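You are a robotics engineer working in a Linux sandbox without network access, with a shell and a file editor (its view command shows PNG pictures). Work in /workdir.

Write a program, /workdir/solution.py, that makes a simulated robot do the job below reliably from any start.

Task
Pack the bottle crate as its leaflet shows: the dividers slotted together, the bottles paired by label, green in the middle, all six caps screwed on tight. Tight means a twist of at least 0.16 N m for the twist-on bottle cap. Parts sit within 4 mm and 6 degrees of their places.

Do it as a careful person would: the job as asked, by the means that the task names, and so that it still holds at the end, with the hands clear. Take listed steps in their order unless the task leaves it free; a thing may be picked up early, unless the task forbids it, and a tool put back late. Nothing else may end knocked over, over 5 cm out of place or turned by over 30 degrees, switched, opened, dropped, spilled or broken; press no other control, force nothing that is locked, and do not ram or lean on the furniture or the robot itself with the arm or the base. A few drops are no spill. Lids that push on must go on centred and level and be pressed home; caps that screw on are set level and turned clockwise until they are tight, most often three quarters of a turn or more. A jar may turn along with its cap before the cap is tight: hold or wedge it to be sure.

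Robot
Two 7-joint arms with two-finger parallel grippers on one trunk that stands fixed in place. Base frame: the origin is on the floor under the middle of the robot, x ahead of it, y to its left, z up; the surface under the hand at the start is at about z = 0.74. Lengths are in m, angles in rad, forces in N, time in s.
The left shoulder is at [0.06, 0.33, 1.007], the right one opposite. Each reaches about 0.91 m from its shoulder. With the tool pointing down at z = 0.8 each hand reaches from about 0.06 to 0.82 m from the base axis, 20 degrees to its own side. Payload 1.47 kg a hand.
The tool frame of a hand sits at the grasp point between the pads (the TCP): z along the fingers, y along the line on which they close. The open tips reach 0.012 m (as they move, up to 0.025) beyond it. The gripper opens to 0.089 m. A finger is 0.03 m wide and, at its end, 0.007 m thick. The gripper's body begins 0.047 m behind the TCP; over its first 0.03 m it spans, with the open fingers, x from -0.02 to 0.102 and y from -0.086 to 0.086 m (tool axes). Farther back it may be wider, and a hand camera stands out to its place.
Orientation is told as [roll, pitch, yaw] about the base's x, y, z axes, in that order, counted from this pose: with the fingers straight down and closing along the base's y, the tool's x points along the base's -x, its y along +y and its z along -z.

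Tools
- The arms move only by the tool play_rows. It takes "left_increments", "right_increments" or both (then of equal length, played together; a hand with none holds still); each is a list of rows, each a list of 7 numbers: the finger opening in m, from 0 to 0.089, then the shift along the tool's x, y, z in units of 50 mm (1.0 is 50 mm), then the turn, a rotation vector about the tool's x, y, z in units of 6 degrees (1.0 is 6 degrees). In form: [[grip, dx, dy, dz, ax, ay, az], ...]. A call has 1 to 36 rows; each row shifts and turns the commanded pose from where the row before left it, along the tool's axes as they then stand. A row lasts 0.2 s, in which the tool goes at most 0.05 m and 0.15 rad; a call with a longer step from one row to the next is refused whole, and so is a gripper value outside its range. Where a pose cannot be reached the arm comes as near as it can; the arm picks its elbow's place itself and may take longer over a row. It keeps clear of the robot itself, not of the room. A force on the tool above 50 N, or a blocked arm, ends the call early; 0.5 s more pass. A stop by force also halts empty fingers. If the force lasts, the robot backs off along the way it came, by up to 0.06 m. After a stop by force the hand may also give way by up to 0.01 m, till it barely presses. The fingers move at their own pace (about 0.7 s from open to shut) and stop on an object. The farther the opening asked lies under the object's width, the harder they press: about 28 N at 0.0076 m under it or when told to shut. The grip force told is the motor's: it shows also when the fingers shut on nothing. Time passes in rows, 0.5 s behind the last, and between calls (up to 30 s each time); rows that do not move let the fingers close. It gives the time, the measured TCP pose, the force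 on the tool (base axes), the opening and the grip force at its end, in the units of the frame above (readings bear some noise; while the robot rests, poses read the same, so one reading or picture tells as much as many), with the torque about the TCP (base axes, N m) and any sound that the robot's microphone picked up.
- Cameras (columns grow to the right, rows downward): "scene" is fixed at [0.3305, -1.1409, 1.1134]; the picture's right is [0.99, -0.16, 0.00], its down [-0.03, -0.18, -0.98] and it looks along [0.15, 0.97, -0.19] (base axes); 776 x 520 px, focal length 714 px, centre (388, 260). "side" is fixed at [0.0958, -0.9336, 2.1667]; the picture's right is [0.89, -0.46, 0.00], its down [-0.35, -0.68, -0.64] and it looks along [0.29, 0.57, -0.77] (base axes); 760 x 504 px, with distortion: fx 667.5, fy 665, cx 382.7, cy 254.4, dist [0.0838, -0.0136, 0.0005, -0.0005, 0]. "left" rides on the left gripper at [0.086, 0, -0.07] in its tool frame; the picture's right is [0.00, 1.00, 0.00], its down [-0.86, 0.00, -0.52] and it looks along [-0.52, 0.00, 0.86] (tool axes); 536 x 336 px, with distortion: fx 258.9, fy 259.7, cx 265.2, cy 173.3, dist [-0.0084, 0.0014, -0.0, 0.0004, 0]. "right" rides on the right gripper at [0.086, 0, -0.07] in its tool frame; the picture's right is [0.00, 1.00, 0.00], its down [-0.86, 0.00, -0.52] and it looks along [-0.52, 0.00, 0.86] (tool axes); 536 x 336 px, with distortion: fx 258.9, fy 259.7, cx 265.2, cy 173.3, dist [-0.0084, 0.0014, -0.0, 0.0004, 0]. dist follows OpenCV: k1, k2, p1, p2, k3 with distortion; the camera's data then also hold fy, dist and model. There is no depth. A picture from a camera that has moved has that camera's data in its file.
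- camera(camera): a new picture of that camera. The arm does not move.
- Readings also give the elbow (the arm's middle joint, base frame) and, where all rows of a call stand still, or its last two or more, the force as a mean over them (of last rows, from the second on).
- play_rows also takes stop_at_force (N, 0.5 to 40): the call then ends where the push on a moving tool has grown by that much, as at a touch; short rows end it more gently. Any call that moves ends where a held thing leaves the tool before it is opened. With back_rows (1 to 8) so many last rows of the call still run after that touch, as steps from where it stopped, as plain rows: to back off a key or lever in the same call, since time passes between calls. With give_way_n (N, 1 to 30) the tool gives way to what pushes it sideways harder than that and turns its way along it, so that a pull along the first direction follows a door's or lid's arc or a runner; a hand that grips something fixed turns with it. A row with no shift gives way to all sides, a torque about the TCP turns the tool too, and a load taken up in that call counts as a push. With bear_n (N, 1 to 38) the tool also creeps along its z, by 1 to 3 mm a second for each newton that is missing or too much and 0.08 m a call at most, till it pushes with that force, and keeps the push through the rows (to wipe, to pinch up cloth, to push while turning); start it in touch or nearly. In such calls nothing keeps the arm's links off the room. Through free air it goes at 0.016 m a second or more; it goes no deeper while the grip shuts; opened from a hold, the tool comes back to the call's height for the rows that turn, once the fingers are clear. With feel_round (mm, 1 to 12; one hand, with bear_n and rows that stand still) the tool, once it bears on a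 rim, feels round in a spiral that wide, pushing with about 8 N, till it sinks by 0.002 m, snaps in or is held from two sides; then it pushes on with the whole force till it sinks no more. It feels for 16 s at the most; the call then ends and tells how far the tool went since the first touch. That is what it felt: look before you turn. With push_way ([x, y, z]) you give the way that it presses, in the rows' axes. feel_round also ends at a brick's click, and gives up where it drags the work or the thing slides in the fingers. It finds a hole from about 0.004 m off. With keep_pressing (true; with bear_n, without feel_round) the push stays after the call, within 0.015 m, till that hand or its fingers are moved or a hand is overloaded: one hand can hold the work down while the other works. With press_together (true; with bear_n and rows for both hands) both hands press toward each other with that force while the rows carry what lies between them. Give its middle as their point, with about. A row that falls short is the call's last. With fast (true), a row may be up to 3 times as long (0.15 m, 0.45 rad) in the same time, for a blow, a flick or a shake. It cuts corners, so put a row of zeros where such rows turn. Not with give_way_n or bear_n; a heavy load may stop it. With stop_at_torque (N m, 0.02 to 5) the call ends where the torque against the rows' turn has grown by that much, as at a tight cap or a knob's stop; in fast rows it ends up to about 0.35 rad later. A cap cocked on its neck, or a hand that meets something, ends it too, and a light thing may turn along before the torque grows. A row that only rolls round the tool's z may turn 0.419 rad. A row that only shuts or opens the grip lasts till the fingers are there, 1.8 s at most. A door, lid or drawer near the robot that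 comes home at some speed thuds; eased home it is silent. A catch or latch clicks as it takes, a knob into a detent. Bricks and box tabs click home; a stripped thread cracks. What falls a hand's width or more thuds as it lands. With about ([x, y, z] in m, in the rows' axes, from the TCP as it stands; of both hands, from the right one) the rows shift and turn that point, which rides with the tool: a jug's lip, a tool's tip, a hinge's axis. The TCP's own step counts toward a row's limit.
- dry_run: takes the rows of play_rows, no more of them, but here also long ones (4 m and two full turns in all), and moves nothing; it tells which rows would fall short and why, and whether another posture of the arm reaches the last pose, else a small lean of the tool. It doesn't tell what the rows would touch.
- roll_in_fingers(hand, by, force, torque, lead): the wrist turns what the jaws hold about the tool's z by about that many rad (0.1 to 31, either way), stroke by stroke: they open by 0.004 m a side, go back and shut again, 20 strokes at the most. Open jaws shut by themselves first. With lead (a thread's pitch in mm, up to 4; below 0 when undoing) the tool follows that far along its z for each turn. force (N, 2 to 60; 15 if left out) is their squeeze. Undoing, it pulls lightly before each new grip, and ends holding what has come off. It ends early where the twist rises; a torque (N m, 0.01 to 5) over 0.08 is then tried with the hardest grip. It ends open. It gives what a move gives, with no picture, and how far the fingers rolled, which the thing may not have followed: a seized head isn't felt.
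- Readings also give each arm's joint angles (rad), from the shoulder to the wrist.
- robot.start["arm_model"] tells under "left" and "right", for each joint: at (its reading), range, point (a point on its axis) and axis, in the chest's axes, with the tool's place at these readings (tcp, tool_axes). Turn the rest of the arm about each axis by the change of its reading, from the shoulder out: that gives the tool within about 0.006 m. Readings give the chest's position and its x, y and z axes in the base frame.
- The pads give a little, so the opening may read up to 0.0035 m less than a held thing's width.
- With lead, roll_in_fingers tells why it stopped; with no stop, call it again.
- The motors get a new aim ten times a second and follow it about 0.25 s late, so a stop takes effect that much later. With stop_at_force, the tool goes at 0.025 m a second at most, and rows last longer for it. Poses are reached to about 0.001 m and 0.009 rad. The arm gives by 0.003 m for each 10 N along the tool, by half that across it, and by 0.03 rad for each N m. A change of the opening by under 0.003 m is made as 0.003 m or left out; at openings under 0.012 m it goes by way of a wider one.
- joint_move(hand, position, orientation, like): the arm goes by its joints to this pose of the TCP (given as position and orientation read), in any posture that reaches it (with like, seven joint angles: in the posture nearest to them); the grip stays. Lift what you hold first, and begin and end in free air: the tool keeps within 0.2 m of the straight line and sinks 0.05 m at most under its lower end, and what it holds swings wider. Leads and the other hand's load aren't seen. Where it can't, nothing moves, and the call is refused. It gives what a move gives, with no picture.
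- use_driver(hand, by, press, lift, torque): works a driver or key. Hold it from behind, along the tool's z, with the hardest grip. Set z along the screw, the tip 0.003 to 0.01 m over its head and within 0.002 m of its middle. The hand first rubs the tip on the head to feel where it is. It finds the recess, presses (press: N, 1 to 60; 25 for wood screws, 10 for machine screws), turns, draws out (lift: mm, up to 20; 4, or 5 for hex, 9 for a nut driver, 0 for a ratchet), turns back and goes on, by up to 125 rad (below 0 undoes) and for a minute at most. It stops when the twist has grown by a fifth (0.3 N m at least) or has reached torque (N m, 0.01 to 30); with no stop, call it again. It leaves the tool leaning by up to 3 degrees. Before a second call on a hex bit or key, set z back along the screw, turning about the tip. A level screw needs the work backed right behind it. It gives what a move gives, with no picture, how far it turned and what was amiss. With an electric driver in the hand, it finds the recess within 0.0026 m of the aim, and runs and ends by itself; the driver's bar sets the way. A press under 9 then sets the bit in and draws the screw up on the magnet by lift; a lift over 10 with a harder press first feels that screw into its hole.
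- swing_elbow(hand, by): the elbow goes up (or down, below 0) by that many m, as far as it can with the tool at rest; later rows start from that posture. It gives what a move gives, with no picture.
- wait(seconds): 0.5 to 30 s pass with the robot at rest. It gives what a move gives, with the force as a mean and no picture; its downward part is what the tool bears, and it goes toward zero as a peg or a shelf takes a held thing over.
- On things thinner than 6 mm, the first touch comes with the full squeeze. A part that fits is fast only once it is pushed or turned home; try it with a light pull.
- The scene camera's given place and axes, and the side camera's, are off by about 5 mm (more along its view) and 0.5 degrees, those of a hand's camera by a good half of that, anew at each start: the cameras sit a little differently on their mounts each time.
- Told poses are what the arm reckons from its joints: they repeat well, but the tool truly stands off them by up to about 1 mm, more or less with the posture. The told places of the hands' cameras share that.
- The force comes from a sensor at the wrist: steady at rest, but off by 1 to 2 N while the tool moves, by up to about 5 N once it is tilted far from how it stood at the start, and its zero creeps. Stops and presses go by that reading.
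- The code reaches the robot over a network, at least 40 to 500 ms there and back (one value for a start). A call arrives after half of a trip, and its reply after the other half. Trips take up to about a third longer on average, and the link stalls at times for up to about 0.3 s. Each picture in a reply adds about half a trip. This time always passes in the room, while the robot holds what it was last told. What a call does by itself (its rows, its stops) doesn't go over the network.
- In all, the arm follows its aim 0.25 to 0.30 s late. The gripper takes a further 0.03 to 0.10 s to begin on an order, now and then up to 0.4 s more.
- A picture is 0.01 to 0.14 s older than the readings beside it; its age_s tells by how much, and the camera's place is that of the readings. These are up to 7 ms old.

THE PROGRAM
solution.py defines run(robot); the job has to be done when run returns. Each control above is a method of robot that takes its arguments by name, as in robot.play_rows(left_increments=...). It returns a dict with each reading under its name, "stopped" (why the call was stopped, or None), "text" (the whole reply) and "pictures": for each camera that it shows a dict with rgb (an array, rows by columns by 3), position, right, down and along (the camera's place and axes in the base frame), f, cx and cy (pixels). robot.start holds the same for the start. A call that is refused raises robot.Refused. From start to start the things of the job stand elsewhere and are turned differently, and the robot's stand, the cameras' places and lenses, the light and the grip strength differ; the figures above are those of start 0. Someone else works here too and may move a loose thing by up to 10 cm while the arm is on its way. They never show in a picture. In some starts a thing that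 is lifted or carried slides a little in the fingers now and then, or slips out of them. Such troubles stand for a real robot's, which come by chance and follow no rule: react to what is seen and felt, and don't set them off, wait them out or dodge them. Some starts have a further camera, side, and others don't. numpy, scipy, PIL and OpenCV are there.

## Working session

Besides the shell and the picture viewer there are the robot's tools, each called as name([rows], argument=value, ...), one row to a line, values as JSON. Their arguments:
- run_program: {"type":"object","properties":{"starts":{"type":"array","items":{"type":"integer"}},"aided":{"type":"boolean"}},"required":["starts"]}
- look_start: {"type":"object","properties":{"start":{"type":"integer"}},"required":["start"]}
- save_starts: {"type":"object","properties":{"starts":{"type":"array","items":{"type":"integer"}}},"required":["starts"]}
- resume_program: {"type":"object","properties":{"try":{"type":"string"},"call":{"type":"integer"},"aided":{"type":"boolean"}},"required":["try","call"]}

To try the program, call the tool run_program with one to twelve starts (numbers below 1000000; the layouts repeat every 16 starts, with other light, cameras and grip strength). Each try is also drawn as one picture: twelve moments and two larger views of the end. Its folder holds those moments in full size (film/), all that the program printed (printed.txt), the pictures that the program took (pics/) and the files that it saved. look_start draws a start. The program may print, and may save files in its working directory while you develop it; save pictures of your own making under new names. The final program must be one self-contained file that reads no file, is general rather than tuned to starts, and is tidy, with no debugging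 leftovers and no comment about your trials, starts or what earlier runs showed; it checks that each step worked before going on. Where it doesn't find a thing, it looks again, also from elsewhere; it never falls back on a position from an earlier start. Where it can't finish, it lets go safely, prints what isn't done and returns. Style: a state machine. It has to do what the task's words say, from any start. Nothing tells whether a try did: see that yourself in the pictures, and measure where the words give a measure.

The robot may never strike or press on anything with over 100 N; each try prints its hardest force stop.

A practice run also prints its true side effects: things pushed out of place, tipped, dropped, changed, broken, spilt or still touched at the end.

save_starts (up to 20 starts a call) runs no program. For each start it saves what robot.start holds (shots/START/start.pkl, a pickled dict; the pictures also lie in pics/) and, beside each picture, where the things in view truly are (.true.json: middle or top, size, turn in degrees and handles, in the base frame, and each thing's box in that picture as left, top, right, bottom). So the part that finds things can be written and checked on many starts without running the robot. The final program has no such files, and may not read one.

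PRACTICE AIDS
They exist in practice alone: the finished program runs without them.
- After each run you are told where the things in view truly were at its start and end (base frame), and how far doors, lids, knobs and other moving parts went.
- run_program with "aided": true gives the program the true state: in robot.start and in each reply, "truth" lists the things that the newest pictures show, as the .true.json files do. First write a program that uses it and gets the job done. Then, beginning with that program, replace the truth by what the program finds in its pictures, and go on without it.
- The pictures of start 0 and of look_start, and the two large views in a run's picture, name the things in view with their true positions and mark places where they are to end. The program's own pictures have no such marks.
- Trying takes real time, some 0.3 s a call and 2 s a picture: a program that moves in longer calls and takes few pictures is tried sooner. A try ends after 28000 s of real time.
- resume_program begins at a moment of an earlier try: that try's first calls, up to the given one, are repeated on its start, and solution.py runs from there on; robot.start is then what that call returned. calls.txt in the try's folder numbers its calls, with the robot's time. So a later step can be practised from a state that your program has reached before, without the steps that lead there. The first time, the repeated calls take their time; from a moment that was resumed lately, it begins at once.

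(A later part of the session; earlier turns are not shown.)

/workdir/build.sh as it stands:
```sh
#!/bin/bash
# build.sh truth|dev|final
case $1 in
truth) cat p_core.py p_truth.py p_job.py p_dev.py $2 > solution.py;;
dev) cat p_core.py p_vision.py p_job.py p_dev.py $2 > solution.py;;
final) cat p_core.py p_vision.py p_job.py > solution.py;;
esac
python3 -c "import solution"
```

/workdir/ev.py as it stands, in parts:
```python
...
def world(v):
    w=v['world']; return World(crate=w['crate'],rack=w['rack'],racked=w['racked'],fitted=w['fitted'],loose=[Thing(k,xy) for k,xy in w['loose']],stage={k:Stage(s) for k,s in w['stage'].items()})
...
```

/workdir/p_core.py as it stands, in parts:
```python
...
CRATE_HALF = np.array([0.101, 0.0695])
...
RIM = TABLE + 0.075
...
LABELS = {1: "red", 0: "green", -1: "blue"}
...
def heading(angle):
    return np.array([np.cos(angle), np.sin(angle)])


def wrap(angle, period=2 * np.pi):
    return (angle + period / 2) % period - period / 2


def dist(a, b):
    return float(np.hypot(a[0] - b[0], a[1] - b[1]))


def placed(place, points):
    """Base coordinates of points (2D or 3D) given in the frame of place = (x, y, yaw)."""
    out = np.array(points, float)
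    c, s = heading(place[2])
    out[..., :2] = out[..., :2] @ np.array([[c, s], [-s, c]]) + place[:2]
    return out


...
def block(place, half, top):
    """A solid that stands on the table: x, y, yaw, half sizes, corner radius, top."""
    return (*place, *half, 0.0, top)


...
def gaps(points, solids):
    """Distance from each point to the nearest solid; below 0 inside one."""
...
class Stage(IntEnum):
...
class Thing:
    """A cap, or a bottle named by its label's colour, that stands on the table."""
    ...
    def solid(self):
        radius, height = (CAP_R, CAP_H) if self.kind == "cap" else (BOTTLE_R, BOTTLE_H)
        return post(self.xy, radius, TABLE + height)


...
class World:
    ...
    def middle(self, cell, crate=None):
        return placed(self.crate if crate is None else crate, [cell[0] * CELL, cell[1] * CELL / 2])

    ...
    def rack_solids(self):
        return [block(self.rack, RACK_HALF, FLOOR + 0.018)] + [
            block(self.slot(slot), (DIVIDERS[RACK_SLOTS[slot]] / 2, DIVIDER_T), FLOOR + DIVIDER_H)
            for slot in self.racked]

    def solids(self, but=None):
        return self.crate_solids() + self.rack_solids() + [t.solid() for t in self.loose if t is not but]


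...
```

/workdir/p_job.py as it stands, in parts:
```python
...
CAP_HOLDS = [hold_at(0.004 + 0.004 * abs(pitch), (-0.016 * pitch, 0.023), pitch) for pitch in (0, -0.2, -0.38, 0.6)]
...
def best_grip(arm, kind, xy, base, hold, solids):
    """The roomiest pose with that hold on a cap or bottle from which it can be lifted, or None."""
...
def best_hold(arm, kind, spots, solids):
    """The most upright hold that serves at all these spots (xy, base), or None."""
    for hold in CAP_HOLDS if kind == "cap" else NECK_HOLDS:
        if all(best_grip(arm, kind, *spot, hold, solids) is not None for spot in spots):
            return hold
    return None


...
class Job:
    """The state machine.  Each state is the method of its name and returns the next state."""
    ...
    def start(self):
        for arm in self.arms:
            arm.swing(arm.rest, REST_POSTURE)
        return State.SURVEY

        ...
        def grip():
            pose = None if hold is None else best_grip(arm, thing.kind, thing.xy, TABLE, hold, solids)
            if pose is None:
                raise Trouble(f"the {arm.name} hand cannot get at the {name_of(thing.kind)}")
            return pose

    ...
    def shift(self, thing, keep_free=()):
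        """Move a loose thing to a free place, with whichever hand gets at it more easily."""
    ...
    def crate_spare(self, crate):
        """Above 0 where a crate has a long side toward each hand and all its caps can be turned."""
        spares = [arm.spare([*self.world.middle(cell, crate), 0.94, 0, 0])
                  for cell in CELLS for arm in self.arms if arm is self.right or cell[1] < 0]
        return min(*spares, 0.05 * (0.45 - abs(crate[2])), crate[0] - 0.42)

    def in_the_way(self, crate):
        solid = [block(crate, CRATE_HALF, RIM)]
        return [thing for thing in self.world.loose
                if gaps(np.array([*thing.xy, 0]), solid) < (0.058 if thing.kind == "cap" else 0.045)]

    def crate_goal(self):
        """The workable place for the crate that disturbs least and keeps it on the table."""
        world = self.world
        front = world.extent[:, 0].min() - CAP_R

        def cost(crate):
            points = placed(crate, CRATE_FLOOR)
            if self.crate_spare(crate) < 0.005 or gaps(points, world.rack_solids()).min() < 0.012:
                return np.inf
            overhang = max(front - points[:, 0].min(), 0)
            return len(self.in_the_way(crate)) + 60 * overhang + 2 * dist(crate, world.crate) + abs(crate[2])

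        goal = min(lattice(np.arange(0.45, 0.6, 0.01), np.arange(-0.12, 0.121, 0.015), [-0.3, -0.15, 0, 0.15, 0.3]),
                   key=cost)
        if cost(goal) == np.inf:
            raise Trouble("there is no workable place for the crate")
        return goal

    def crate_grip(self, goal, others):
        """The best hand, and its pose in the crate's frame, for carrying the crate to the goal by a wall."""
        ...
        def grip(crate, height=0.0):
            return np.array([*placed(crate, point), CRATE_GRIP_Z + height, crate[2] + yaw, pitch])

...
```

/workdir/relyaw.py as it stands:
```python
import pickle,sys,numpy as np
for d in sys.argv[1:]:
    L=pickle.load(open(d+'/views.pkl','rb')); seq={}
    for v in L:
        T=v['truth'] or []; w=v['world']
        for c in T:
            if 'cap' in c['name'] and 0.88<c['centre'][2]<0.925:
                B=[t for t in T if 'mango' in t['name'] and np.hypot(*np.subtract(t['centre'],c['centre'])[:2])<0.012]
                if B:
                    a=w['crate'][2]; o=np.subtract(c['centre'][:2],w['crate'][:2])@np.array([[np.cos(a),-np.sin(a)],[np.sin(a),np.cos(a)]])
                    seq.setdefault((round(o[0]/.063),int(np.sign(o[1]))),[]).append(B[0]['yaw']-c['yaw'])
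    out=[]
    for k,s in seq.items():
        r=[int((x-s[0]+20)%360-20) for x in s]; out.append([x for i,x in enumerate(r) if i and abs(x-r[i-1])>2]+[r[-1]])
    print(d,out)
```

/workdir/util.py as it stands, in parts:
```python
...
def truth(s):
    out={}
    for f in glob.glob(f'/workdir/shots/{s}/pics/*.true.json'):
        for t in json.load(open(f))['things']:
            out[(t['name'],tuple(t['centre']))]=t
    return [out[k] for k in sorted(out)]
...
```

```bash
        stages = self.world.stage.values()
        print(f"Not done: {len(SEATS) - self.world.fitted} dividers to fit, "
              f"{sum(s < Stage.BOTTLE for s in stages)} bottles to place, "
              f"{sum(s < Stage.TIGHT for s in stages)} caps to screw tight, and the last check.")


def run(robot):
    Job(robot).run()
E
python3 - <<'E'
s=open('/workdir/p_core.py').read()
a=s.index("    def holds(self"); b=s.index("    def lean(")
s=s[:a]+'''    def feel(self, quantity):
        """The upward part of the force or the torque on the resting tool."""
        if self.play([[0] * 6] * 3):
            self.adopt()
        return self.reading(quantity)[2]

'''+s[b:]
s=s.replace("CAP_R, CAP_H =","BOTTLE_WEIGHT = 3.7\nCAP_R, CAP_H =").replace("# Sizes of the things, in m.","# The things, in m and N.")
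s=s.replace('''@dataclass(eq=False)
class Thing:''','''def name_of(kind):
    return f"{kind} bottle" if kind in LABELS.values() else kind


@dataclass(eq=False)
class Thing:''')
s=s.replace('''        height = max(TRAVEL_Z, TRAVEL_Z - 0.035 + self.hold[1] if self.load else TRAVEL_Z + 0.06 * (self.pose[4] > 1.2))
''','''        hang = self.hold[1] if self.load else 0.1 * np.sin(self.pose[4]) ** 2
        height = TRAVEL_Z + max(hang - 0.035, 0)
''')
s=s.replace('''            self.travel([*self.rest[:3], np.clip(self.pose[3], *self.yaw_range(self.rest)), self.lean(0)])
            if not self.load:
''','''            try:
                self.travel([*self.rest[:3], np.clip(self.pose[3], *self.yaw_range(self.rest)), self.lean(0)])
            except Trouble:
                if self.load or self.pose[2] < TRAVEL_Z + 0.03:
                    raise
            if not self.load:
''')
open('/workdir/p_core.py','w').write(s)
s=open('/workdir/p_vision.py').read()
a=s.index("def seen("); b=s.index("# ------------------------------------------------------------------ shapes")
s=s[:a]+s[b:]
s=s.replace('''    def trusted(self, support, doubt=0.001):
        return self.values if self.support > support and self.doubt[:2].max() < doubt else None
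''','''    def require(self, support, what):
        if self.support < support or self.doubt[:2].max() > 0.002:
            raise Trouble(f"the {what} is not seen")
        return self.values
''')
s=s.replace('''class Fit:
''','''class Fit:
    """The values found, the share of the outline that the pictures bear out, and each value's uncertainty."""
''')
s=s.replace("def find_crate(views, world):","def find_crate(views, world, support):").replace("best_of(fits, 0.3)), None)","best_of(fits, support)), None)")
s=s.replace("replace(world, crate=guess, rack=None, loose=[])","replace(world, crate=guess)")
s=s.replace("best_of(fits, 0.45)","best_of(fits, 0.6)").replace("best_of(fits, 0.3, count)","best_of(fits, 0.48 if kind == \"cap\" else 0.35, count)")
s=s.replace('''CAP = Shape(''','''CRATE_FLOOR = lattice(np.linspace(-1, 1, 11), np.linspace(-1, 1, 9), [0]) * [*CRATE_HALF, 0]
CAP = Shape(''')
a=s.index("def fit_mount")
s=s[:a]+'''def fit_mount(views, crate):
    """The correction of a camera's mount that makes its views of the crate agree.  They are left corrected."""
    put, matches = standing(TABLE), []

    def floating(values, points):
        return standing(TABLE + values[3])(values[:3], points)

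    for view in views:
        own = fit([view], CRATE, floating, [*crate, 0], (0.018, 0.018, 0.05, 0.006))
        if own.support > 0.55:
            points, normals, strength = evidence(view, CRATE, lambda p: floating(own.values, p), view.blind, 3)
            offsets, weights = peaks(strength)
            lines = np.sum(view.project(floating(own.values, points)) * normals, 1) + offsets
            matches.append((view, points, normals, lines, weights))
    if len(matches) < 5:
        raise Trouble("the crate is not seen from all round")

    def misses(values):
        """Values: the crate's place, the mount, and by how many pixels outlines look too large."""
        for view in views:
            view.remount(values[3:9])
        return np.concatenate([np.sum(view.project(put(values[:3], points)) * normals, 1) + values[9] - lines
                               for view, points, normals, lines, _ in matches])

    guess = np.r_[crate, np.zeros(7)]
    spread = np.r_[0.01, 0.01, 0.1, [0.003] * 3, [0.005] * 3, 0.5]
    values, weights = guess.copy(), np.concatenate([match[-1] for match in matches])
    for tolerance in (30, 3, 1.5, 1):
        values += solve(slopes(misses, values), -misses(values), weights, values - guess, spread, tolerance)[0]
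    if np.average(np.abs(misses(values)) < 1.2, weights=weights) < 0.8:
        raise Trouble("the pictures of the crate do not agree")
    return values[3:9]
'''
open('/workdir/p_vision.py','w').write(s)
s=open('/workdir/p_dev.py').read()
s=s.replace("carried=j.carried and j.carried[1].kind,hold=j.hold,","carried=j.left.load or j.right.load,loads={a.name:(a.load,a.hold) for a in j.arms},")
s=s.replace('''def run(robot):
''','''def _truth_err(j,spy,values):
    T=spy.log[-1]['truth']
    if not T or values[0]<0.2: return ''
    t=min(T,key=lambda t:dist(t['centre'],values)); return f"{t['name']} err {np.round((values[:2]-t['centre'][:2])*1e3,1)}"
def run(robot):
    _req=Fit.require
    def req(s,support,what):
        print('   FIT',what,np.round(s.values,4),'sup %.2f doubt %.2f'%(s.support,s.doubt[:2].max()*1e3),_truth_err(spy.job,spy,s.values)); return _req(s,support,what)
    Fit.require=req
''')
s=s.replace("r[h+'_grasp_force'],txt[:260])","r[h+'_grasp_force'],'q',np.round(r[h+'_joint angles'],1).tolist(),txt[:260])")
open('/workdir/p_dev.py','w').write(s)
E
cd /workdir && ./build.sh dev && cat plan_test.py util.py
```

```text
import solution as S, numpy as np, time
from util import *
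for s in range(16):
    class R: start=start(s); Refused=KeyError
    j=S.Job(R); v=S.TV(); v.truth=truth(s); w=j.world
    for a in j.arms: a.pose=a.rest.copy()
    w.crate,w.rack,w.loose=S.find_all([v],w,None)
    t=time.time(); g=j.crate_goal(); b=j.in_the_way(g); out=[]
    for th in b:
        packer=j.right if th.kind=='cap' else j.left
        ok=j.grip_of(packer,th) is not None
        sp=j.free_spot(th,[packer],[S.block(g,S.CRATE_HALF+0.025,S.RIM)]); out.append((th.kind,ok,th.xy.tolist(),np.round(sp,2).tolist())); th.xy=sp
    arm,grip=j.crate_grip(g)
    path=np.linspace(w.crate,g,9); outline = S.lattice(np.linspace(-1, 1, 11), np.linspace(-1, 1, 9), [0]) * [*S.CRATE_HALF, 0]
    swept=np.vstack([S.placed(p,outline) for p in path]); others=w.rack_solids()+[t.solid() for t in w.loose]
    lift=max([.756]+[q[-1] for q in others if S.gaps(swept,[q]).min()<0.012])-.74+.014
    print(s,np.round(w.crate,2),np.round(g,2),arm.name,np.round(grip[0],2),np.round(grip[1:],2),'lift %.2f'%lift,out,len(j.in_the_way(g)),'%.1fs'%(time.time()-t),[None if (p:=S.lean_for(j.left,t.xy,w.middle((1,-1),g))) is None else round(np.degrees(p)) for t in w.loose if t.kind!='cap'])
import json,glob,pickle,numpy as np
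def truth(s):
    out={}
    for f in glob.glob(f'/workdir/shots/{s}/pics/*.true.json'):
        for t in json.load(open(f))['things']:
            out[(t['name'],tuple(t['centre']))]=t
    return [out[k] for k in sorted(out)]
def start(s): return pickle.load(open(f'/workdir/shots/{s}/start.pkl','rb'))
```

```bash
cd /workdir && wc -l p_core.py p_vision.py p_job.py && grep -c "def take_stock" p_job.py && ./build.sh dev && cat > plan_test.py <<'E'
import solution as S, numpy as np, time
from util import *
KIND={'ripe mango bottle':'red','green mango bottle':'green','mango milk bottle':'blue','twist-on bottle cap':'cap'}
def job(s):
    class R: start=start(s); Refused=KeyError
    j=S.Job(R); T=truth(s); w=j.world
    for a in j.arms: a.pose=a.rest.copy()
    c=[t for t in T if 'crate' in t['name']][0]; w.crate=np.array([*c['centre'][:2],S.wrap(np.radians(c['yaw']),np.pi)])
    d=[t for t in T if 'long' in t['name']][0]; y=S.wrap(np.radians(d['yaw'])+np.pi/2,np.pi); w.rack=np.array([*(d['centre'][:2]-S.RACK_PITCH*S.heading(y)),y])
    w.loose=[S.Thing(KIND[t['name']],np.array(t['centre'][:2])) for t in T if t['name'] in KIND]
    w.extent=S.cv2.convexHull(np.float32([q[:2] for q in w.solids()]))[:,0]; return j
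if __name__=='__main__':
  for s in range(16):
    j=job(s); w=j.world; t=time.time(); g=j.crate_goal(); out=[]; ok=j.crate_spare(w.crate)>0
    def take(arm,th,*o): out.append((arm.name[0],th.kind,round(S.best_hold(arm,th.kind,[(th.xy,S.TABLE)],w.solids(but=th))[2],2))); w.loose.remove(th); arm.load=th.kind
    def stand(arm,xy): w.loose.append(S.Thing(arm.load,xy)); arm.load=None
    j.take,j.stand=take,stand
    for th in j.in_the_way(g): j.shift(th,[S.block(g,S.CRATE_HALF+0.025,S.RIM)])
    others=w.rack_solids()+[t.solid() for t in w.loose]; arm,grip=j.crate_grip(g,others)
    swept=np.vstack([S.placed(p,S.CRATE_FLOOR) for p in np.linspace(w.crate,g,9)])
    lift=max([.756]+[q[-1] for q in others if S.gaps(swept,[q]).min()<0.012])-.74+.014
    c0=w.crate; w.crate=g; w.racked=[]; L=[]
    for cell in S.CELLS:
        b=min((t for t in w.loose if t.kind==S.LABELS[cell[0]]),key=lambda t:S.dist(t.xy,j.left.shoulder)); h=S.best_hold(j.left,b.kind,[(b.xy,S.TABLE),(w.middle(cell),S.FLOOR)],w.solids(but=b)); L.append(None if h is None else round(np.degrees(h[2]))); w.loose.remove(b); w.stage[cell]=S.Stage.BOTTLE
    caps=[S.best_grip(j.right,'cap',c.xy,S.TABLE,S.CAP_HOLDS[0],w.solids(but=c)) is not None for c in w.loose]
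    print(s,ok,np.round(c0,2),np.round(g,2),arm.name[0],np.round(grip[0],2),'%.2f'%grip[2],'lift %.2f'%lift,[tuple(map(str,o)) for o in out],L,sum(caps),'%.1fs'%(time.time()-t))
E
python3 plan_test.py
```

```text
  387 p_core.py
  408 p_vision.py
  703 p_job.py
 1498 total
1
0 False [ 0.62  0.09 -1.52] [ 0.55  0.04 -0.3 ] l [ 0.   -0.07] 0.00 lift 0.03 [('r', 'cap', '0.0')] [20, 20, 20, 35, 20, 20] 6 0.8s
1 False [ 0.61  0.   -1.41] [0.57 0.   0.  ] l [ 0.   -0.07] 0.00 lift 0.03 [] [20, 20, 20, 20, 20, 20] 6 0.7s
2 False [0.7  0.02 1.36] [0.57 0.   0.  ] l [0.   0.07] 0.00 lift 0.03 [('r', 'cap', '0.0'), ('r', 'cap', '0.0')] [20, 20, 20, 55, 20, 20] 6 0.9s
3 False [ 0.64  0.04 -1.57] [0.56 0.02 0.  ] l [ 0.   -0.07] 0.00 lift 0.03 [('l', 'blue', '0.35')] [20, 20, 20, 20, 20, 20] 6 0.7s
4 False [0.54 0.   1.47] [0.54 0.   0.  ] r [ 0.   -0.07] 0.00 lift 0.03 [] [20, 20, 20, 20, 20, 20] 6 0.7s
5 False [0.57 0.   1.47] [ 0.57  0.   -0.15] r [ 0.   -0.07] 0.00 lift 0.16 [] [20, 20, 20, 35, 20, 20] 6 0.7s
6 False [ 0.61  0.04 -1.31] [0.56 0.02 0.  ] l [ 0.   -0.07] 0.00 lift 0.03 [('r', 'cap', '0.0')] [20, 20, 20, 20, 20, 20] 6 0.8s
7 False [0.67 0.12 0.1 ] [0.55 0.03 0.3 ] l [0.   0.07] 0.00 lift 0.03 [('r', 'cap', '0.0')] [20, 20, 20, 20, 20, 35] 6 0.8s
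8 False [0.68 0.02 0.72] [0.57 0.   0.  ] l [0.   0.07] 0.00 lift 0.03 [('r', 'cap', '0.0')] [20, 20, 20, 20, 20, 25] 6 0.8s
9 False [0.6  0.13 0.93] [0.5  0.09 0.  ] l [ 0.   -0.07] 0.00 lift 0.03 [('r', 'cap', '0.0')] [20, 20, 20, 20, 20, 20] 6 0.8s
10 False [ 0.64  0.14 -1.52] [0.54 0.04 0.  ] l [ 0.   -0.07] 0.00 lift 0.03 [('r', 'cap', '0.0'), ('r', 'cap', '0.0')] [20, 20, 20, 35, 20, 25] 6 0.9s
11 False [0.64 0.14 0.03] [0.54 0.04 0.  ] l [ 0.   -0.07] 0.00 lift 0.03 [('r', 'cap', '0.0'), ('r', 'cap', '0.0'), ('r', 'cap', '0.0')] [20, 20, 20, 20, 20, 20] 6 1.1s
12 False [ 0.61 -0.05 -0.26] [0.57 0.   0.  ] r [ 0.   -0.07] 0.00 lift 0.03 [] [20, 25, 20, 20, 20, 20] 6 0.8s
13 False [ 0.62 -0.1  -0.17] [ 0.53 -0.06  0.  ] r [ 0.   -0.07] 0.00 lift 0.03 [('r', 'cap', '0.0')] [20, 20, 20, 30, 20, 20] 6 0.9s
14 False [ 0.52  0.07 -1.5 ] [0.52 0.08 0.  ] l [ 0.   -0.07] 0.00 lift 0.03 [] [20, 20, 20, 20, 20, 20] 6 0.7s
15 False [ 0.62  0.1  -1.57] [0.54 0.04 0.  ] l [ 0.   -0.07] 0.00 lift 0.03 [('r', 'cap', '0.0'), ('r', 'cap', '0.0')] [20, 20, 20, 45, 20, 20] 6 0.9s
```

```bash
cd /workdir && python3 - <<'E'
s=open('p_job.py').read()
old=s[s.index("    def in_the_way(self"):s.index("    def crate_goal(self")]
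new='''    def in_the_way(self, goal):
        """The caps too near the crate's goal, and the bottles too near its way there."""
        way = [block(place, CRATE_HALF, RIM) for place in np.linspace(goal, self.world.crate, 6)[:-1]]
        return [thing for thing in self.world.loose
                if (gaps(np.append(thing.xy, 0), way[:1]) < 0.058 if thing.kind == "cap"
                    else gaps(np.append(thing.xy, 0), way) < 0.043)]

'''
s=s.replace(old,new); open('p_job.py','w').write(s)
E
./build.sh dev && python3 plan_test.py | cut -c1-170 | awk '{print}' | grep -E "^(3|5|0|15) " ; python3 plan_test.py | grep -c "lift 0.03"
```

```text
0 False [ 0.62  0.09 -1.52] [ 0.55  0.04 -0.3 ] l [ 0.   -0.07] 0.00 lift 0.03 [('r', 'cap', '0.0')] [20, 20, 20, 35, 20, 20] 6 1.1s
3 False [ 0.64  0.04 -1.57] [0.56 0.02 0.  ] l [ 0.   -0.07] 0.00 lift 0.03 [('l', 'blue', '0.35')] [20, 20, 20, 20, 20, 20] 6 1.0s
5 False [0.57 0.   1.47] [ 0.57 -0.02  0.3 ] r [ 0.   -0.07] 0.00 lift 0.03 [] [20, 20, 20, 35, 20, 20] 6 1.0s
15 False [ 0.62  0.1  -1.57] [0.54 0.04 0.  ] l [ 0.   -0.07] 0.00 lift 0.03 [('r', 'cap', '0.0'), ('r', 'cap', '0.0')] [20, 20, 20, 45, 20, 20] 6 1.2s
16
```

run_program(starts=[5,8,12,7], aided=true)

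```text
start 5: the program ran to its end; ended at 1139 s after 601 calls; force stops 0; side effects: none; picture: runs/014_start5/film.png
truly, at the start (base frame, m): bottle crate middle [0.569, 0.004, 0.777], turned -96.0 degrees; long divider middle [0.697, -0.24, 0.779], turned -77.0 degrees; short divider middle [0.616, -0.26, 0.779], turned -77.0 degrees; short divider middle [0.657, -0.25, 0.779], turned -77.0 degrees; ripe mango bottle middle [0.674, 0.169, 0.814], turned 69.0 degrees; ripe mango bottle middle [0.502, 0.347, 0.814], turned -26.0 degrees; green mango bottle middle [0.42, 0.247, 0.814], turned 4.0 degrees; green mango bottle middle [0.854, 0.313, 0.814], turned -1.0 degrees; mango milk bottle middle [0.62, 0.285, 0.814], turned 166.0 degrees; mango milk bottle middle [0.43, 0.07, 0.814], turned 43.0 degrees; twist-on bottle cap middle [0.412, -0.144, 0.748], turned 52.0 degrees; twist-on bottle cap middle [0.414, -0.256, 0.748], turned -92.0 degrees; twist-on bottle cap middle [0.427, -0.344, 0.748], turned -77.0 degrees; twist-on bottle cap middle [0.527, -0.167, 0.748], turned -62.0 degrees; twist-on bottle cap middle [0.47, -0.246, 0.748], turned 93.0 degrees; twist-on bottle cap middle [0.527, -0.371, 0.748], turned -109.0 degrees
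truly, at the end (base frame, m): bottle crate middle [0.571, -0.013, 0.777], turned -162.0 degrees; long divider middle [0.57, -0.013, 0.779], turned 18.0 degrees; short divider middle [0.541, -0.023, 0.779], turned -72.0 degrees; short divider middle [0.6, -0.004, 0.779], turned -73.0 degrees; ripe mango bottle middle [0.621, 0.038, 0.822], turned -40.0 degrees; ripe mango bottle middle [0.64, -0.024, 0.822], turned -106.0 degrees; green mango bottle middle [0.581, -0.042, 0.822], turned -32.0 degrees; green mango bottle middle [0.561, 0.019, 0.822], turned -142.0 degrees; mango milk bottle middle [0.5, -0.002, 0.822], turned 18.0 degrees; mango milk bottle middle [0.52, -0.062, 0.822], turned 8.0 degrees; twist-on bottle cap middle [0.621, 0.038, 0.891], turned 42.0 degrees; twist-on bottle cap middle [0.561, 0.019, 0.891], turned -102.0 degrees; twist-on bottle cap middle [0.5, -0.002, 0.891], turned -88.0 degrees; twist-on bottle cap middle [0.64, -0.024, 0.891], turned -102.0 degrees; twist-on bottle cap middle [0.581, -0.042, 0.891], turned 11.0 degrees; twist-on bottle cap middle [0.52, -0.062, 0.891], turned 121.0 degrees
                                                                                                                                                                                                                                                                                                                                                                                                                                                                                                                                                                                                                                                                                                                                                                                                                                                                                                                                                                                                                                                                                                                                                                                                                                                                                                  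                                                                                                                                                                                                                                                                                                                                                                                                                                                                                                                                                                                                                                                                                                                                                                                                                                                                                                                                                                                                                                                                                                                                                                                                                                             troubles {} calls 601 pics 90 clock 1139.0 real 1273

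start 8: the program ran to its end; ended at 1286 s after 744 calls; force stops 0; side effects: none; picture: runs/014_start8/film.png
truly, at the start (base frame, m): bottle crate middle [0.681, 0.025, 0.777], turned -139.0 degrees; long divider middle [0.782, -0.213, 0.779], turned -74.0 degrees; short divider middle [0.701, -0.236, 0.779], turned -74.0 degrees; short divider middle [0.741, -0.225, 0.779], turned -74.0 degrees; ripe mango bottle middle [0.712, 0.229, 0.814], turned 148.0 degrees; ripe mango bottle middle [0.503, 0.421, 0.814], turned 120.0 degrees; green mango bottle middle [0.622, 0.329, 0.814], turned -27.0 degrees; green mango bottle middle [0.664, 0.43, 0.814], turned -12.0 degrees; mango milk bottle middle [0.813, 0.368, 0.814], turned -64.0 degrees; mango milk bottle middle [0.576, 0.239, 0.814], turned 74.0 degrees; twist-on bottle cap middle [0.487, -0.066, 0.748], turned -99.0 degrees; twist-on bottle cap middle [0.593, -0.278, 0.748], turned -73.0 degrees; twist-on bottle cap middle [0.511, -0.309, 0.748], turned 90.0 degrees; twist-on bottle cap middle [0.515, -0.133, 0.748], turned 37.0 degrees; twist-on bottle cap middle [0.589, -0.194, 0.748], turned -93.0 degrees; twist-on bottle cap middle [0.654, -0.343, 0.748], turned 109.0 degrees
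truly, at the end (base frame, m): bottle crate middle [0.57, 0.001, 0.777], turned 180.0 degrees; long divider middle [0.57, 0.001, 0.779], turned 0.0 degrees; short divider middle [0.539, 0.001, 0.779], turned -90.0 degrees; short divider middle [0.601, 0.0, 0.779], turned -90.0 degrees; ripe mango bottle middle [0.633, 0.03, 0.822], turned 11.0 degrees; ripe mango bottle middle [0.629, -0.03, 0.822], turned 44.0 degrees; green mango bottle middle [0.568, -0.031, 0.822], turned -94.0 degrees; green mango bottle middle [0.567, 0.033, 0.822], turned -75.0 degrees; mango milk bottle middle [0.507, 0.032, 0.822], turned -67.0 degrees; mango milk bottle middle [0.505, -0.032, 0.822], turned 80.0 degrees; twist-on bottle cap middle [0.568, -0.031, 0.892], turned -97.0 degrees; twist-on bottle cap middle [0.567, 0.033, 0.891], turned -71.0 degrees; twist-on bottle cap middle [0.578, -0.323, 0.748], turned -77.0 degrees; twist-on bottle cap middle [0.629, -0.03, 0.892], turned 84.0 degrees; twist-on bottle cap middle [0.633, 0.03, 0.892], turned -125.0 degrees; twist-on bottle cap middle [0.654, -0.343, 0.748], turned 109.0 degrees
                                                                                                                                                                                                                                                                                                                                                                                                                                                                                                                                                                                                                                                                                                                                                                                                                                                                                                                                                                                                                                                                                                                                                                                                                                                                                                        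                                                                                                                                                                                                                                                                                                                                                                                                                                                                                                                                                                                                                                                                                                                                                                                                                                                                                                                                                                                                                                                                                                                                                                                                                           troubles {0: 1, 13: 7} calls 744 pics 147 clock 1286.0 real 1360

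start 12: the program ran to its end; ended at 1233 s after 754 calls; force stops 0; side effects: none; picture: runs/014_start12/film.png
truly, at the start (base frame, m): bottle crate middle [0.612, -0.054, 0.777], turned 165.0 degrees; long divider middle [0.757, -0.302, 0.779], turned -78.0 degrees; short divider middle [0.675, -0.32, 0.779], turned -78.0 degrees; short divider middle [0.716, -0.311, 0.779], turned -78.0 degrees; ripe mango bottle middle [0.784, 0.137, 0.814], turned 120.0 degrees; ripe mango bottle middle [0.557, 0.345, 0.814], turned -6.0 degrees; green mango bottle middle [0.517, 0.195, 0.814], turned 3.0 degrees; green mango bottle middle [0.649, 0.288, 0.814], turned -10.0 degrees; mango milk bottle middle [0.789, 0.236, 0.814], turned -127.0 degrees; mango milk bottle middle [0.633, 0.12, 0.814], turned -47.0 degrees; twist-on bottle cap middle [0.525, -0.185, 0.748], turned -90.0 degrees; twist-on bottle cap middle [0.501, -0.252, 0.748], turned -9.0 degrees; twist-on bottle cap middle [0.504, -0.35, 0.748], turned 61.0 degrees; twist-on bottle cap middle [0.601, -0.184, 0.748], turned -87.0 degrees; twist-on bottle cap middle [0.608, -0.248, 0.748], turned -91.0 degrees; twist-on bottle cap middle [0.57, -0.34, 0.748], turned -11.0 degrees
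truly, at the end (base frame, m): bottle crate middle [0.57, 0.001, 0.777], turned -180.0 degrees; long divider middle [0.57, 0.0, 0.779], turned 0.0 degrees; short divider middle [0.539, 0.0, 0.779], turned -90.0 degrees; short divider middle [0.602, 0.001, 0.779], turned -90.0 degrees; ripe mango bottle middle [0.634, 0.031, 0.822], turned 6.0 degrees; ripe mango bottle middle [0.633, -0.029, 0.822], turned -90.0 degrees; green mango bottle middle [0.571, -0.031, 0.822], turned -50.0 degrees; green mango bottle middle [0.571, 0.033, 0.822], turned -2.0 degrees; mango milk bottle middle [0.506, 0.033, 0.822], turned -102.0 degrees; mango milk bottle middle [0.508, -0.032, 0.822], turned -48.0 degrees; twist-on bottle cap middle [0.634, 0.031, 0.892], turned -82.0 degrees; twist-on bottle cap middle [0.531, -0.27, 0.748], turned -111.0 degrees; twist-on bottle cap middle [0.504, -0.35, 0.748], turned 61.0 degrees; twist-on bottle cap middle [0.633, -0.029, 0.892], turned -73.0 degrees; twist-on bottle cap middle [0.571, -0.031, 0.892], turned -107.0 degrees; twist-on bottle cap middle [0.556, -0.389, 0.748], turned -11.0 degrees
                                                                                                                                                                                                                                                                                                                                                                                                                                                                                                                                                                                                                                                                                                                                                                                                                                                                                                                                                                                                                                                                                                                                                                                                                                                                                                    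                                                                                                                                                                                                                                                                                                                                                                                                                                                                                                                                                                                                                                                                                                                                                                                                                                                                                                                                                                                                                                                                                                                                                                                                                               troubles {3: 1, 12: 7} calls 754 pics 149 clock 1232.6 real 1353

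start 7: the program ran to its end; ended at 689 s after 419 calls; force stops 0; side effects: none; picture: runs/014_start7/film.png
truly, at the start (base frame, m): bottle crate middle [0.673, 0.116, 0.777], turned 6.0 degrees; long divider middle [0.746, -0.082, 0.779], turned -88.0 degrees; short divider middle [0.662, -0.085, 0.779], turned -88.0 degrees; short divider middle [0.704, -0.083, 0.779], turned -88.0 degrees; ripe mango bottle middle [0.687, 0.37, 0.814], turned 29.0 degrees; ripe mango bottle middle [0.632, 0.489, 0.814], turned 87.0 degrees; green mango bottle middle [0.552, 0.411, 0.814], turned 81.0 degrees; green mango bottle middle [0.778, 0.51, 0.814], turned -110.0 degrees; mango milk bottle middle [0.847, 0.41, 0.814], turned -83.0 degrees; mango milk bottle middle [0.542, 0.289, 0.814], turned 42.0 degrees; twist-on bottle cap middle [0.456, -0.042, 0.748], turned -117.0 degrees; twist-on bottle cap middle [0.451, -0.123, 0.748], turned -94.0 degrees; twist-on bottle cap middle [0.457, -0.255, 0.748], turned -137.0 degrees; twist-on bottle cap middle [0.461, 0.154, 0.748], turned 109.0 degrees; twist-on bottle cap middle [0.593, -0.091, 0.748], turned 122.0 degrees; twist-on bottle cap middle [0.568, -0.215, 0.748], turned -162.0 degrees
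truly, at the end (base frame, m): bottle crate middle [0.548, 0.029, 0.777], turned 18.0 degrees; long divider middle [0.548, 0.029, 0.779], turned 18.0 degrees; short divider middle [0.518, 0.02, 0.779], turned -72.0 degrees; short divider middle [0.577, 0.039, 0.779], turned -72.0 degrees; ripe mango bottle middle [0.599, 0.079, 0.822], turned -17.0 degrees; ripe mango bottle middle [0.616, 0.018, 0.822], turned 95.0 degrees; green mango bottle middle [0.557, 0.0, 0.822], turned 106.0 degrees; green mango bottle middle [0.537, 0.062, 0.822], turned -125.0 degrees; mango milk bottle middle [0.478, 0.041, 0.822], turned -140.0 degrees; mango milk bottle middle [0.497, -0.019, 0.822], turned 25.0 degrees; twist-on bottle cap middle [0.532, -0.145, 0.748], turned -121.0 degrees; twist-on bottle cap middle [0.451, -0.123, 0.748], turned -94.0 degrees; twist-on bottle cap middle [0.457, -0.255, 0.748], turned -137.0 degrees; twist-on bottle cap middle [0.461, 0.154, 0.748], turned 109.0 degrees; twist-on bottle cap middle [0.593, -0.091, 0.748], turned 122.0 degrees; twist-on bottle cap middle [0.568, -0.215, 0.748], turned -162.0 degrees
                                                                                                                                                                                                                                                                                                                                                                                                                                                                                                                                                                                                                                                                                                                                                                                                                                                                                                                                                                                                                                                                                                                                                                                                                                                                                              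                                                                                                                                                                                                                                                                                                                                                                                                                                                                                                                                                                                                                                                                                                                                                                                                                                                                                                                                                                                                                                                                                                                                                                                                                                              troubles {9: 7} calls 419 pics 102 clock 688.9 real 609
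```

```bash
cd /workdir && cat > rep.py <<'E'
import sys,re,numpy as np
from collections import defaultdict,Counter
F=defaultdict(list)
for d in sys.argv[1:]:
    L=open(d+'/printed.txt').read().split('\n'); tag=''; n=0; out=[]
    for l in L:
        m=re.match(r'(\d+) ',l)
        if m: n=int(m[1])
        if ' PIC ' in l: tag=l.split()[3].split('/'); tag='/'.join(tag[-2:])
        m=re.match(r'\s+FIT (.*?) \[.*sup (\S+) doubt (\S+)(.*err \[(.*)\])?',l)
        if m: F[tag+' '+re.sub(r' in cell.*|red |green |blue ','',m[1])].append([float(m[2]),float(m[3]),np.hypot(*map(float,m[5].split())) if m[5] else np.nan])
        if re.match(r'[A-Z_]+:|While|Not done|Traceback',l) or 'leant' in l or 'thud' in l: out.append(f'{n} '+l.strip()[-90:])
    print(d[5:],'|',' | '.join(out[:9]),'| see_hold',sum('PIC' in l and 'see_hold' in l for l in L),'place',sum('PIC' in l and 'place_bottle/home' in l for l in L),'start_cap',sum('PIC' in l and 'start_cap' in l for l in L),'centre',sum('centre/grasp' in l for l in L))
import os
if not os.environ.get('Q'):
  for k in sorted(F):
    a=np.array(F[k]); print(k.ljust(48),len(a),'sup',np.percentile(a[:,0],[0,10,50]).round(2),'doubt',a[:,1].max(),'err',np.nanpercentile(a[:,2],[50,90,100]).round(1) if np.isfinite(a[:,2]).any() else '')
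E
python3 rep.py runs/014_*; python3 relyaw.py runs/014_start5; grep -B7 -m2 -E "^(START|TAKE)_CAP" runs/014_start7/printed.txt | cut -c1-170
```

```text
014_start12 | 141 ow 4 (left hand): the held thing left the tool; the commanded pose is now the measured one | 343  16 (right hand): the held thing left the tool; the commanded pose is now the measured one | 343  16 (right hand): the held thing left the tool; the commanded pose is now the measured one | 408 START_CAP: the cap does not go onto the neck | 477 START_CAP: the cap does not go onto the neck | 541 START_CAP: the cap does not go onto the neck | 612 START_CAP: the cap does not go onto the neck | 681 START_CAP: the cap does not go onto the neck | 747 START_CAP: the cap does not go onto the neck | see_hold 3 place 6 start_cap 39 centre 0
014_start5 |  | see_hold 4 place 13 start_cap 6 centre 3
014_start7 | 282 TAKE_CAP: the fingers met something on their way down | 304 TAKE_CAP: the fingers met something on their way down | 327 TAKE_CAP: the fingers met something on their way down | 349 TAKE_CAP: the fingers met something on their way down | 371 TAKE_CAP: the fingers met something on their way down | 393 TAKE_CAP: the fingers met something on their way down | 417 TAKE_CAP: the fingers met something on their way down | 419 ot done: 0 dividers to fit, 0 bottles to place, 6 caps to screw tight, and the last check. | see_hold 4 place 6 start_cap 0 centre 0
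014_start8 | 62 SET_CRATE: the fingers met something on their way down | 384  22 (right hand): the held thing left the tool; the commanded pose is now the measured one | 384  22 (right hand): the held thing left the tool; the commanded pose is now the measured one | 453 START_CAP: the cap does not go onto the neck | 523 START_CAP: the cap does not go onto the neck | 539 w 5 (right hand): the held thing left the tool; the commanded pose is now the measured one | 539 w 5 (right hand): the held thing left the tool; the commanded pose is now the measured one | 603 START_CAP: the cap does not go onto the neck | 668 START_CAP: the cap does not go onto the neck | see_hold 3 place 6 start_cap 34 centre 0
draw_rack_near/look_down rack                    2 sup [0.87 0.88 0.9 ] doubt 0.19 err [0.9 1.3 1.4]
inspect/look_down bottle's top                   12 sup [0.76 0.77 0.84] doubt 0.19 err [0.6 1.  1.1]
inspect/look_down crate                          2 sup [0.96 0.96 0.96] doubt 0.17 err [0.7 0.8 0.8]
place_bottle bottle                              24 sup [0.77 0.85 0.94] doubt 0.16 err [0.6 1.3 1.4]
place_bottle/home_in crate                       31 sup [0.85 0.9  0.93] doubt 0.51 err [1.  1.3 1.6]
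set_crate/home_in crate                          5 sup [0.97 0.97 0.97] doubt 0.29 err [0.5 1.  1.1]
set_crate/look_down crate                        4 sup [0.98 0.98 0.98] doubt 0.1 err [0.8 1.2 1.3]
shift/take cap                                   2 sup [0.83 0.84 0.86] doubt 0.12 err [0.9 1.3 1.4]
stand_divider/home_in crate                      14 sup [0.94 0.96 0.97] doubt 0.37 err [1.1 1.6 5.1]
stand_divider/see_hold divider in the fingers    14 sup [0.63 0.63 0.74] doubt 0.26 err 
start_cap bottle's top                           79 sup [0.92 0.94 0.94] doubt 0.15 err [0.6 1.3 1.5]
take/home_in bottle                              25 sup [0.4  0.58 0.74] doubt 0.18 err [0.6 0.9 1.9]
take/home_in cap                                 35 sup [0.54 0.64 0.71] doubt 0.33 err [1.1 1.6 1.9]
take_cap/take cap                                33 sup [0.67 0.73 0.84] doubt 0.17 err [1.2 2.  2.1]
take_divider/look_down rack                      12 sup [0.8  0.82 0.91] doubt 0.17 err [ 1.  42.8 42.9]
tighten_cap bottle's top                         12 sup [0.68 0.71 0.81] doubt 0.2 err [1.1 1.3 1.4]
runs/014_start5 [[20, 21], [19, 19], [21, 21], [14, 14], [20, 21], [21, 21]]
278 PIC right take_cap/take/home_in 
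   FIT cap [ 0.5934 -0.0919] sup 0.67 doubt 0.33 twist-on bottle cap err [ 0.4 -0.9]
279 463 take_cap/take/move R [0.5929, -0.0911, 0.8068] [0, 0, 179] F [-0.5, 0.1, 0.2] T [0.0, -0.07, 0.01] w 0.054 0.1 q [0.2, 0.6, 0.2, 1.7, -0.2, 0.8, 0.5] 
280 PIC right take_cap/take 
   FIT cap [ 0.592  -0.0924] sup 0.77 doubt 0.17 twist-on bottle cap err [-1.  -1.4]
281 464 take_cap/take/reach_down/settle/move R [0.5915, -0.0922, 0.8011] [0, 0, 179] F [-0.3, -0.4, 0.0] T [0.04, -0.03, 0.01] w 0.054 0.0 q [0.2, 0.6, 0.2, 1.7, -0.2, 0.
282 466 take_cap/take/reach_down/move R [0.5923, -0.0925, 0.7764] [0, 0, 179] F [-1.1, -1.4, 0.8] T [0.11, -0.08, 0.05] w 0.054 0.1 q [0.2, 0.6, 0.2, 1.8, -0.2, 0.8, 0.5]
TAKE_CAP: the fingers met something on their way down
--
300 PIC right take_cap/take/home_in 
   FIT cap [ 0.5935 -0.092 ] sup 0.70 doubt 0.33 twist-on bottle cap err [ 0.5 -1. ]
301 501 take_cap/take/move R [0.5935, -0.092, 0.8073] [0, 0, 179] F [0.1, -0.5, 0.1] T [0.06, 0.0, 0.0] w 0.054 0.0 q [0.0, 0.6, 0.5, 1.7, -0.4, 0.9, 0.7] 
302 PIC right take_cap/take 
   FIT cap [ 0.592  -0.0921] sup 0.84 doubt 0.16 twist-on bottle cap err [-1.  -1.1]
303 502 take_cap/take/reach_down/settle/move R [0.5917, -0.0921, 0.8009] [0, 0, 179] F [0.0, -0.2, -0.2] T [0.02, 0.01, 0.01] w 0.054 0.0 q [0.0, 0.6, 0.5, 1.7, -0.4, 0.9
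304 504 take_cap/take/reach_down/move R [0.5918, -0.0929, 0.7768] [0, 0, 179] F [-0.1, -1.1, 0.3] T [0.09, -0.01, 0.02] w 0.0536 0.1 q [0.0, 0.7, 0.5, 1.7, -0.4, 0.8, 0.7
TAKE_CAP: the fingers met something on their way down
```

```bash
cd /workdir && cat > lg.sh <<'E'
#!/bin/bash
# lg.sh run from to
awk -v a=$2 -v b=$3 '{if($1+0>0)n=$1+0} n>=a&&n<=b' runs/$1/printed.txt | sed -E 's/ q \[[^]]*\]//; s/; the commanded pose is now the measured one//; s/stopped in //; s/twist-on bottle //; s/, /,/g' | cut -c1-${4:-190}
E
chmod +x lg.sh; ./lg.sh 014_start12 340 343; ./lg.sh 014_start12 360 385; echo; ./lg.sh 014_start12 324 333; ./lg.sh 014_start12 140 141; echo;  ./lg.sh 014_start8 383 384; ./lg.sh 014_start8 538 539; ./lg.sh 014_start8 59 62;
```

```text
340 581 take_cap/take/reach_down/move R [0.5009,-0.2532,0.7663] [0,0,113] F [-0.2,0.2,0.4] T [-0.02,-0.03,-0.01] w 0.0536 0.1 
341 583 take_cap/take/grasp/jaws R [0.5009,-0.253,0.7665] [0,0,113] F [-0.7,0.3,0.5] T [-0.04,-0.1,-0.01] w 0.0395 27.6 
342 585 take_cap/take/lift/move R [0.5006,-0.2531,0.7812] [0,0,113] F [-0.9,0.1,0.3] T [-0.01,-0.12,-0.01] w 0.0395 27.7 
343 589 start_cap/travel/move R [0.5232,-0.1621,0.9639] [0,0,-169] F [-0.7,-0.2,0.4] T [0.03,-0.1,0.0] w 0.0 20.3 heard: thud | row 16 (right hand): the held thing left the tool
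START_CAP: row 16 (right hand): the held thing left the tool
360 PIC right survey/look_down 
361 618 take_cap/take/home_in/travel/move R [0.5365,-0.1954,0.927] [0,0,-179] F [-0.4,-0.1,0.3] T [0.02,-0.06,0.0] w 0.0695 0.0 
362 PIC right take_cap/take/home_in 
   FIT cap [ 0.5351 -0.1973] sup 0.64 doubt 0.29 cap err [-0.9 -0.3]
363 621 take_cap/take/move R [0.5343,-0.1968,0.8076] [0,0,-179] F [-0.8,-0.1,0.2] T [0.02,-0.11,-0.01] w 0.0536 0.0 
364 PIC right take_cap/take 
   FIT cap [ 0.5347 -0.1975] sup 0.84 doubt 0.12 cap err [-1.3 -0.5]
365 622 take_cap/take/reach_down/settle/move R [0.5337,-0.1975,0.8011] [0,0,-179] F [-0.7,-0.2,0.2] T [0.03,-0.1,0.0] w 0.0536 0.0 
366 623 take_cap/take/reach_down/settle/move R [0.5342,-0.1969,0.8014] [0,0,-179] F [-0.7,-0.1,0.2] T [0.01,-0.1,0.0] w 0.0536 0.0 
367 624 take_cap/take/reach_down/settle/move R [0.5349,-0.1977,0.8013] [0,0,-179] F [-0.5,-0.3,0.5] T [0.03,-0.08,0.0] w 0.0536 0.0 
368 626 take_cap/take/reach_down/move R [0.535,-0.1973,0.7662] [0,0,-179] F [-0.6,-0.2,0.5] T [0.02,-0.07,0.0] w 0.0536 0.0 
369 628 take_cap/take/grasp/jaws R [0.5355,-0.1978,0.7666] [0,0,-179] F [-0.5,-0.3,0.4] T [0.04,-0.07,0.0] w 0.0395 27.4 
370 630 take_cap/take/lift/move R [0.5348,-0.198,0.7812] [0,0,-179] F [-0.4,-0.5,0.0] T [0.07,-0.05,-0.01] w 0.0395 27.6 
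371 637 start_cap/travel/move R [0.5704,0.032,0.9948] [0,0,1] F [-0.6,-0.2,0.1] T [0.02,-0.1,-0.02] w 0.0395 27.6 
372 PIC right start_cap held? cap [ 0.4  0.  18.8] tilt 180
   FIT bottle's top in cell (0,1) [0.5696 0.0331] sup 0.94 doubt 0.13 green mango bottle err [-0.4  0.1]
373 638 start_cap/settle/move R [0.5696,0.0326,0.9336] [0,0,1] F [-0.8,0.0,0.6] T [0.0,-0.12,-0.01] w 0.0395 28.0 
374 639 start_cap/settle/move R [0.5695,0.0328,0.9351] [0,0,1] F [-0.6,0.0,0.1] T [0.0,-0.09,0.0] w 0.0395 28.1 
375 640 start_cap/feel R [0.5695,0.0328,0.9349] [0,0,1] F [-0.6,-0.1,0.2] T [0.02,-0.09,-0.01] w 0.0395 27.6 
376 643 start_cap/move R [0.5695,0.0333,0.9225] [0,0,1] F [-0.6,0.2,0.8] T [-0.03,-0.11,-0.01] w 0.0395 28.2 row 7 (right hand): TOUCH
377 644 start_cap/move R [0.5691,0.0333,0.9526] [0,0,1] F [-0.4,0.2,0.1] T [-0.03,-0.06,0.0] w 0.0395 27.7 
378 645 start_cap/travel/move R [0.5692,0.0326,0.9944] [0,0,1] F [-0.8,0.2,0.3] T [-0.02,-0.12,-0.01] w 0.0395 27.8 
379 PIC right start_cap held? cap [ 0.2  0.4 17.4] tilt 180
   FIT bottle's top in cell (0,1) [0.5702 0.0326] sup 0.94 doubt 0.13 green mango bottle err [ 0.2 -0.4]
380 647 start_cap/settle/move R [0.5701,0.0331,0.9342] [0,0,1] F [-0.6,0.2,0.8] T [-0.03,-0.1,-0.02] w 0.0395 28.1 
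381 649 start_cap/feel R [0.5698,0.0333,0.9344] [0,0,1] F [-0.6,0.3,0.6] T [-0.04,-0.1,-0.01] w 0.0395 27.7 
382 651 start_cap/move R [0.5706,0.0333,0.9225] [0,0,1] F [-0.7,-0.4,0.6] T [0.06,-0.09,0.0] w 0.0395 27.8 row 7 (right hand): TOUCH
383 652 start_cap/move R [0.5697,0.0332,0.9525] [0,0,1] F [-0.5,-0.2,0.3] T [0.04,-0.08,-0.01] w 0.0395 28.0 
384 654 start_cap/travel/move R [0.5694,0.0329,0.9947] [0,0,1] F [0.2,0.5,-0.3] T [-0.06,0.03,0.0] w 0.0395 28.0 
385 PIC right start_cap held? cap [ 0.4  0.1 18.7] tilt 180
   FIT bottle's top in cell (0,1) [0.5701 0.0327] sup 0.94 doubt 0.13 green mango bottle err [ 0.1 -0.3]

324 558 start_cap/settle/move R [0.5721,-0.0318,0.9361] [0,0,-4] F [-0.6,-0.1,0.1] T [0.01,-0.09,0.0] w 0.0395 28.4 
325 559 start_cap/settle/move R [0.5724,-0.0327,0.9332] [0,0,-4] F [-0.6,-0.1,0.3] T [0.01,-0.08,-0.01] w 0.0395 27.8 
326 560 start_cap/settle/move R [0.5718,-0.0315,0.9347] [0,1,-4] F [-0.6,-0.4,-0.3] T [0.07,-0.09,-0.01] w 0.0395 27.5 
327 561 start_cap/feel R [0.5721,-0.0317,0.9351] [0,1,-4] F [-0.6,-0.1,0.3] T [0.02,-0.09,0.0] w 0.0395 28.5 
328 564 start_cap/move R [0.5722,-0.0308,0.9118] [0,0,-4] F [-0.6,0.4,0.6] T [-0.02,-0.15,0.0] w 0.0395 27.4 row 11 (right hand): TOUCH
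329 567 start_cap/roll R [0.5728,-0.0316,0.9099] [0,0,115] F [0.4,0.5,5.0] T [-0.09,-0.09,0.02] w 0.0395 27.9 
330 569 start_cap/move R [0.5716,-0.0315,0.9109] [1,0,115] F [-0.7,0.3,-3.9] T [-0.05,-0.1,-0.01] w 0.0395 28.3 
331 570 start_cap/feel R [0.5718,-0.0313,0.912] [0,0,115] F [-0.5,0.2,-3.8] T [-0.03,-0.08,-0.01] w 0.0395 27.2 
332 571 start_cap/move R [0.5726,-0.0311,0.9103] [0,0,115] F [-2.5,-0.7,3.9] T [-0.08,-0.03,0.0] w 0.0395 27.8 
333 572 start_cap/let_go/jaws R [0.572,-0.0317,0.9071] [0,0,115] F [-0.5,0.2,0.2] T [-0.02,-0.07,0.0] w 0.0528 0.2 
140 255 take_bottle/take/lift/move L [0.5532,0.3479,0.9031] [0,20,147] F [0.2,0.3,-3.9] T [-0.03,0.04,0.0] w 0.0333 27.8 
141 257 place_bottle/home_in/travel/move L [0.5533,0.3481,1.0246] [0,20,147] F [0.0,0.1,0.3] T [-0.02,0.01,0.01] w 0.0 21.9 row 4 (left hand): the held thing left the tool
PLACE_BOTTLE: row 4 (left hand): the held thing left the tool

383 710 take_cap/take/lift/move R [0.5119,-0.309,0.7815] [0,0,116] F [-0.3,-0.4,-0.3] T [0.05,-0.05,-0.02] w 0.0395 28.0 
384 715 start_cap/travel/move R [0.51,-0.1745,0.9721] [0,0,-126] F [-0.6,-0.6,0.5] T [0.08,-0.08,0.01] w 0.0 5.9 heard: thud | row 22 (right hand): the held thing left the tool
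START_CAP: row 22 (right hand): the held thing left the tool
538 PIC right survey/look_down held? cap [ 0.7 -0.5 19.4] tilt 149
539 957 put_down/stand/travel/move R [0.5131,-0.2843,0.9828] [1,6,-178] F [-0.1,-0.1,0.3] T [-0.02,-0.02,0.01] w 0.0 16.2 heard: thud | row 5 (right hand): the held thing left the tool
PUT_DOWN: row 5 (right hand): the held thing left the tool
59 113 set_crate/home_in/travel/move L [0.6379,0.075,0.9612] [0,0,-139] F [0.2,0.2,0.2] T [-0.02,0.01,-0.01] w 0.0889 0.0 
60 PIC left set_crate/home_in 
   FIT crate [0.6811 0.0249 0.716 ] sup 0.97 doubt 0.19 bottle crate err [ 0.1 -0.1]
61 116 set_crate/reach_down/settle/move L [0.6375,0.0742,0.8441] [0,0,-139] F [-0.2,0.1,-0.2] T [-0.01,-0.02,0.0] w 0.0395 0.1 
62 117 set_crate/reach_down/move L [0.6383,0.0743,0.835] [0,0,-139] F [-0.7,0.3,1.2] T [0.0,0.02,-0.02] w 0.0395 0.1 row 5 (left hand): TOUCH
SET_CRATE: the fingers met something on their way down
```

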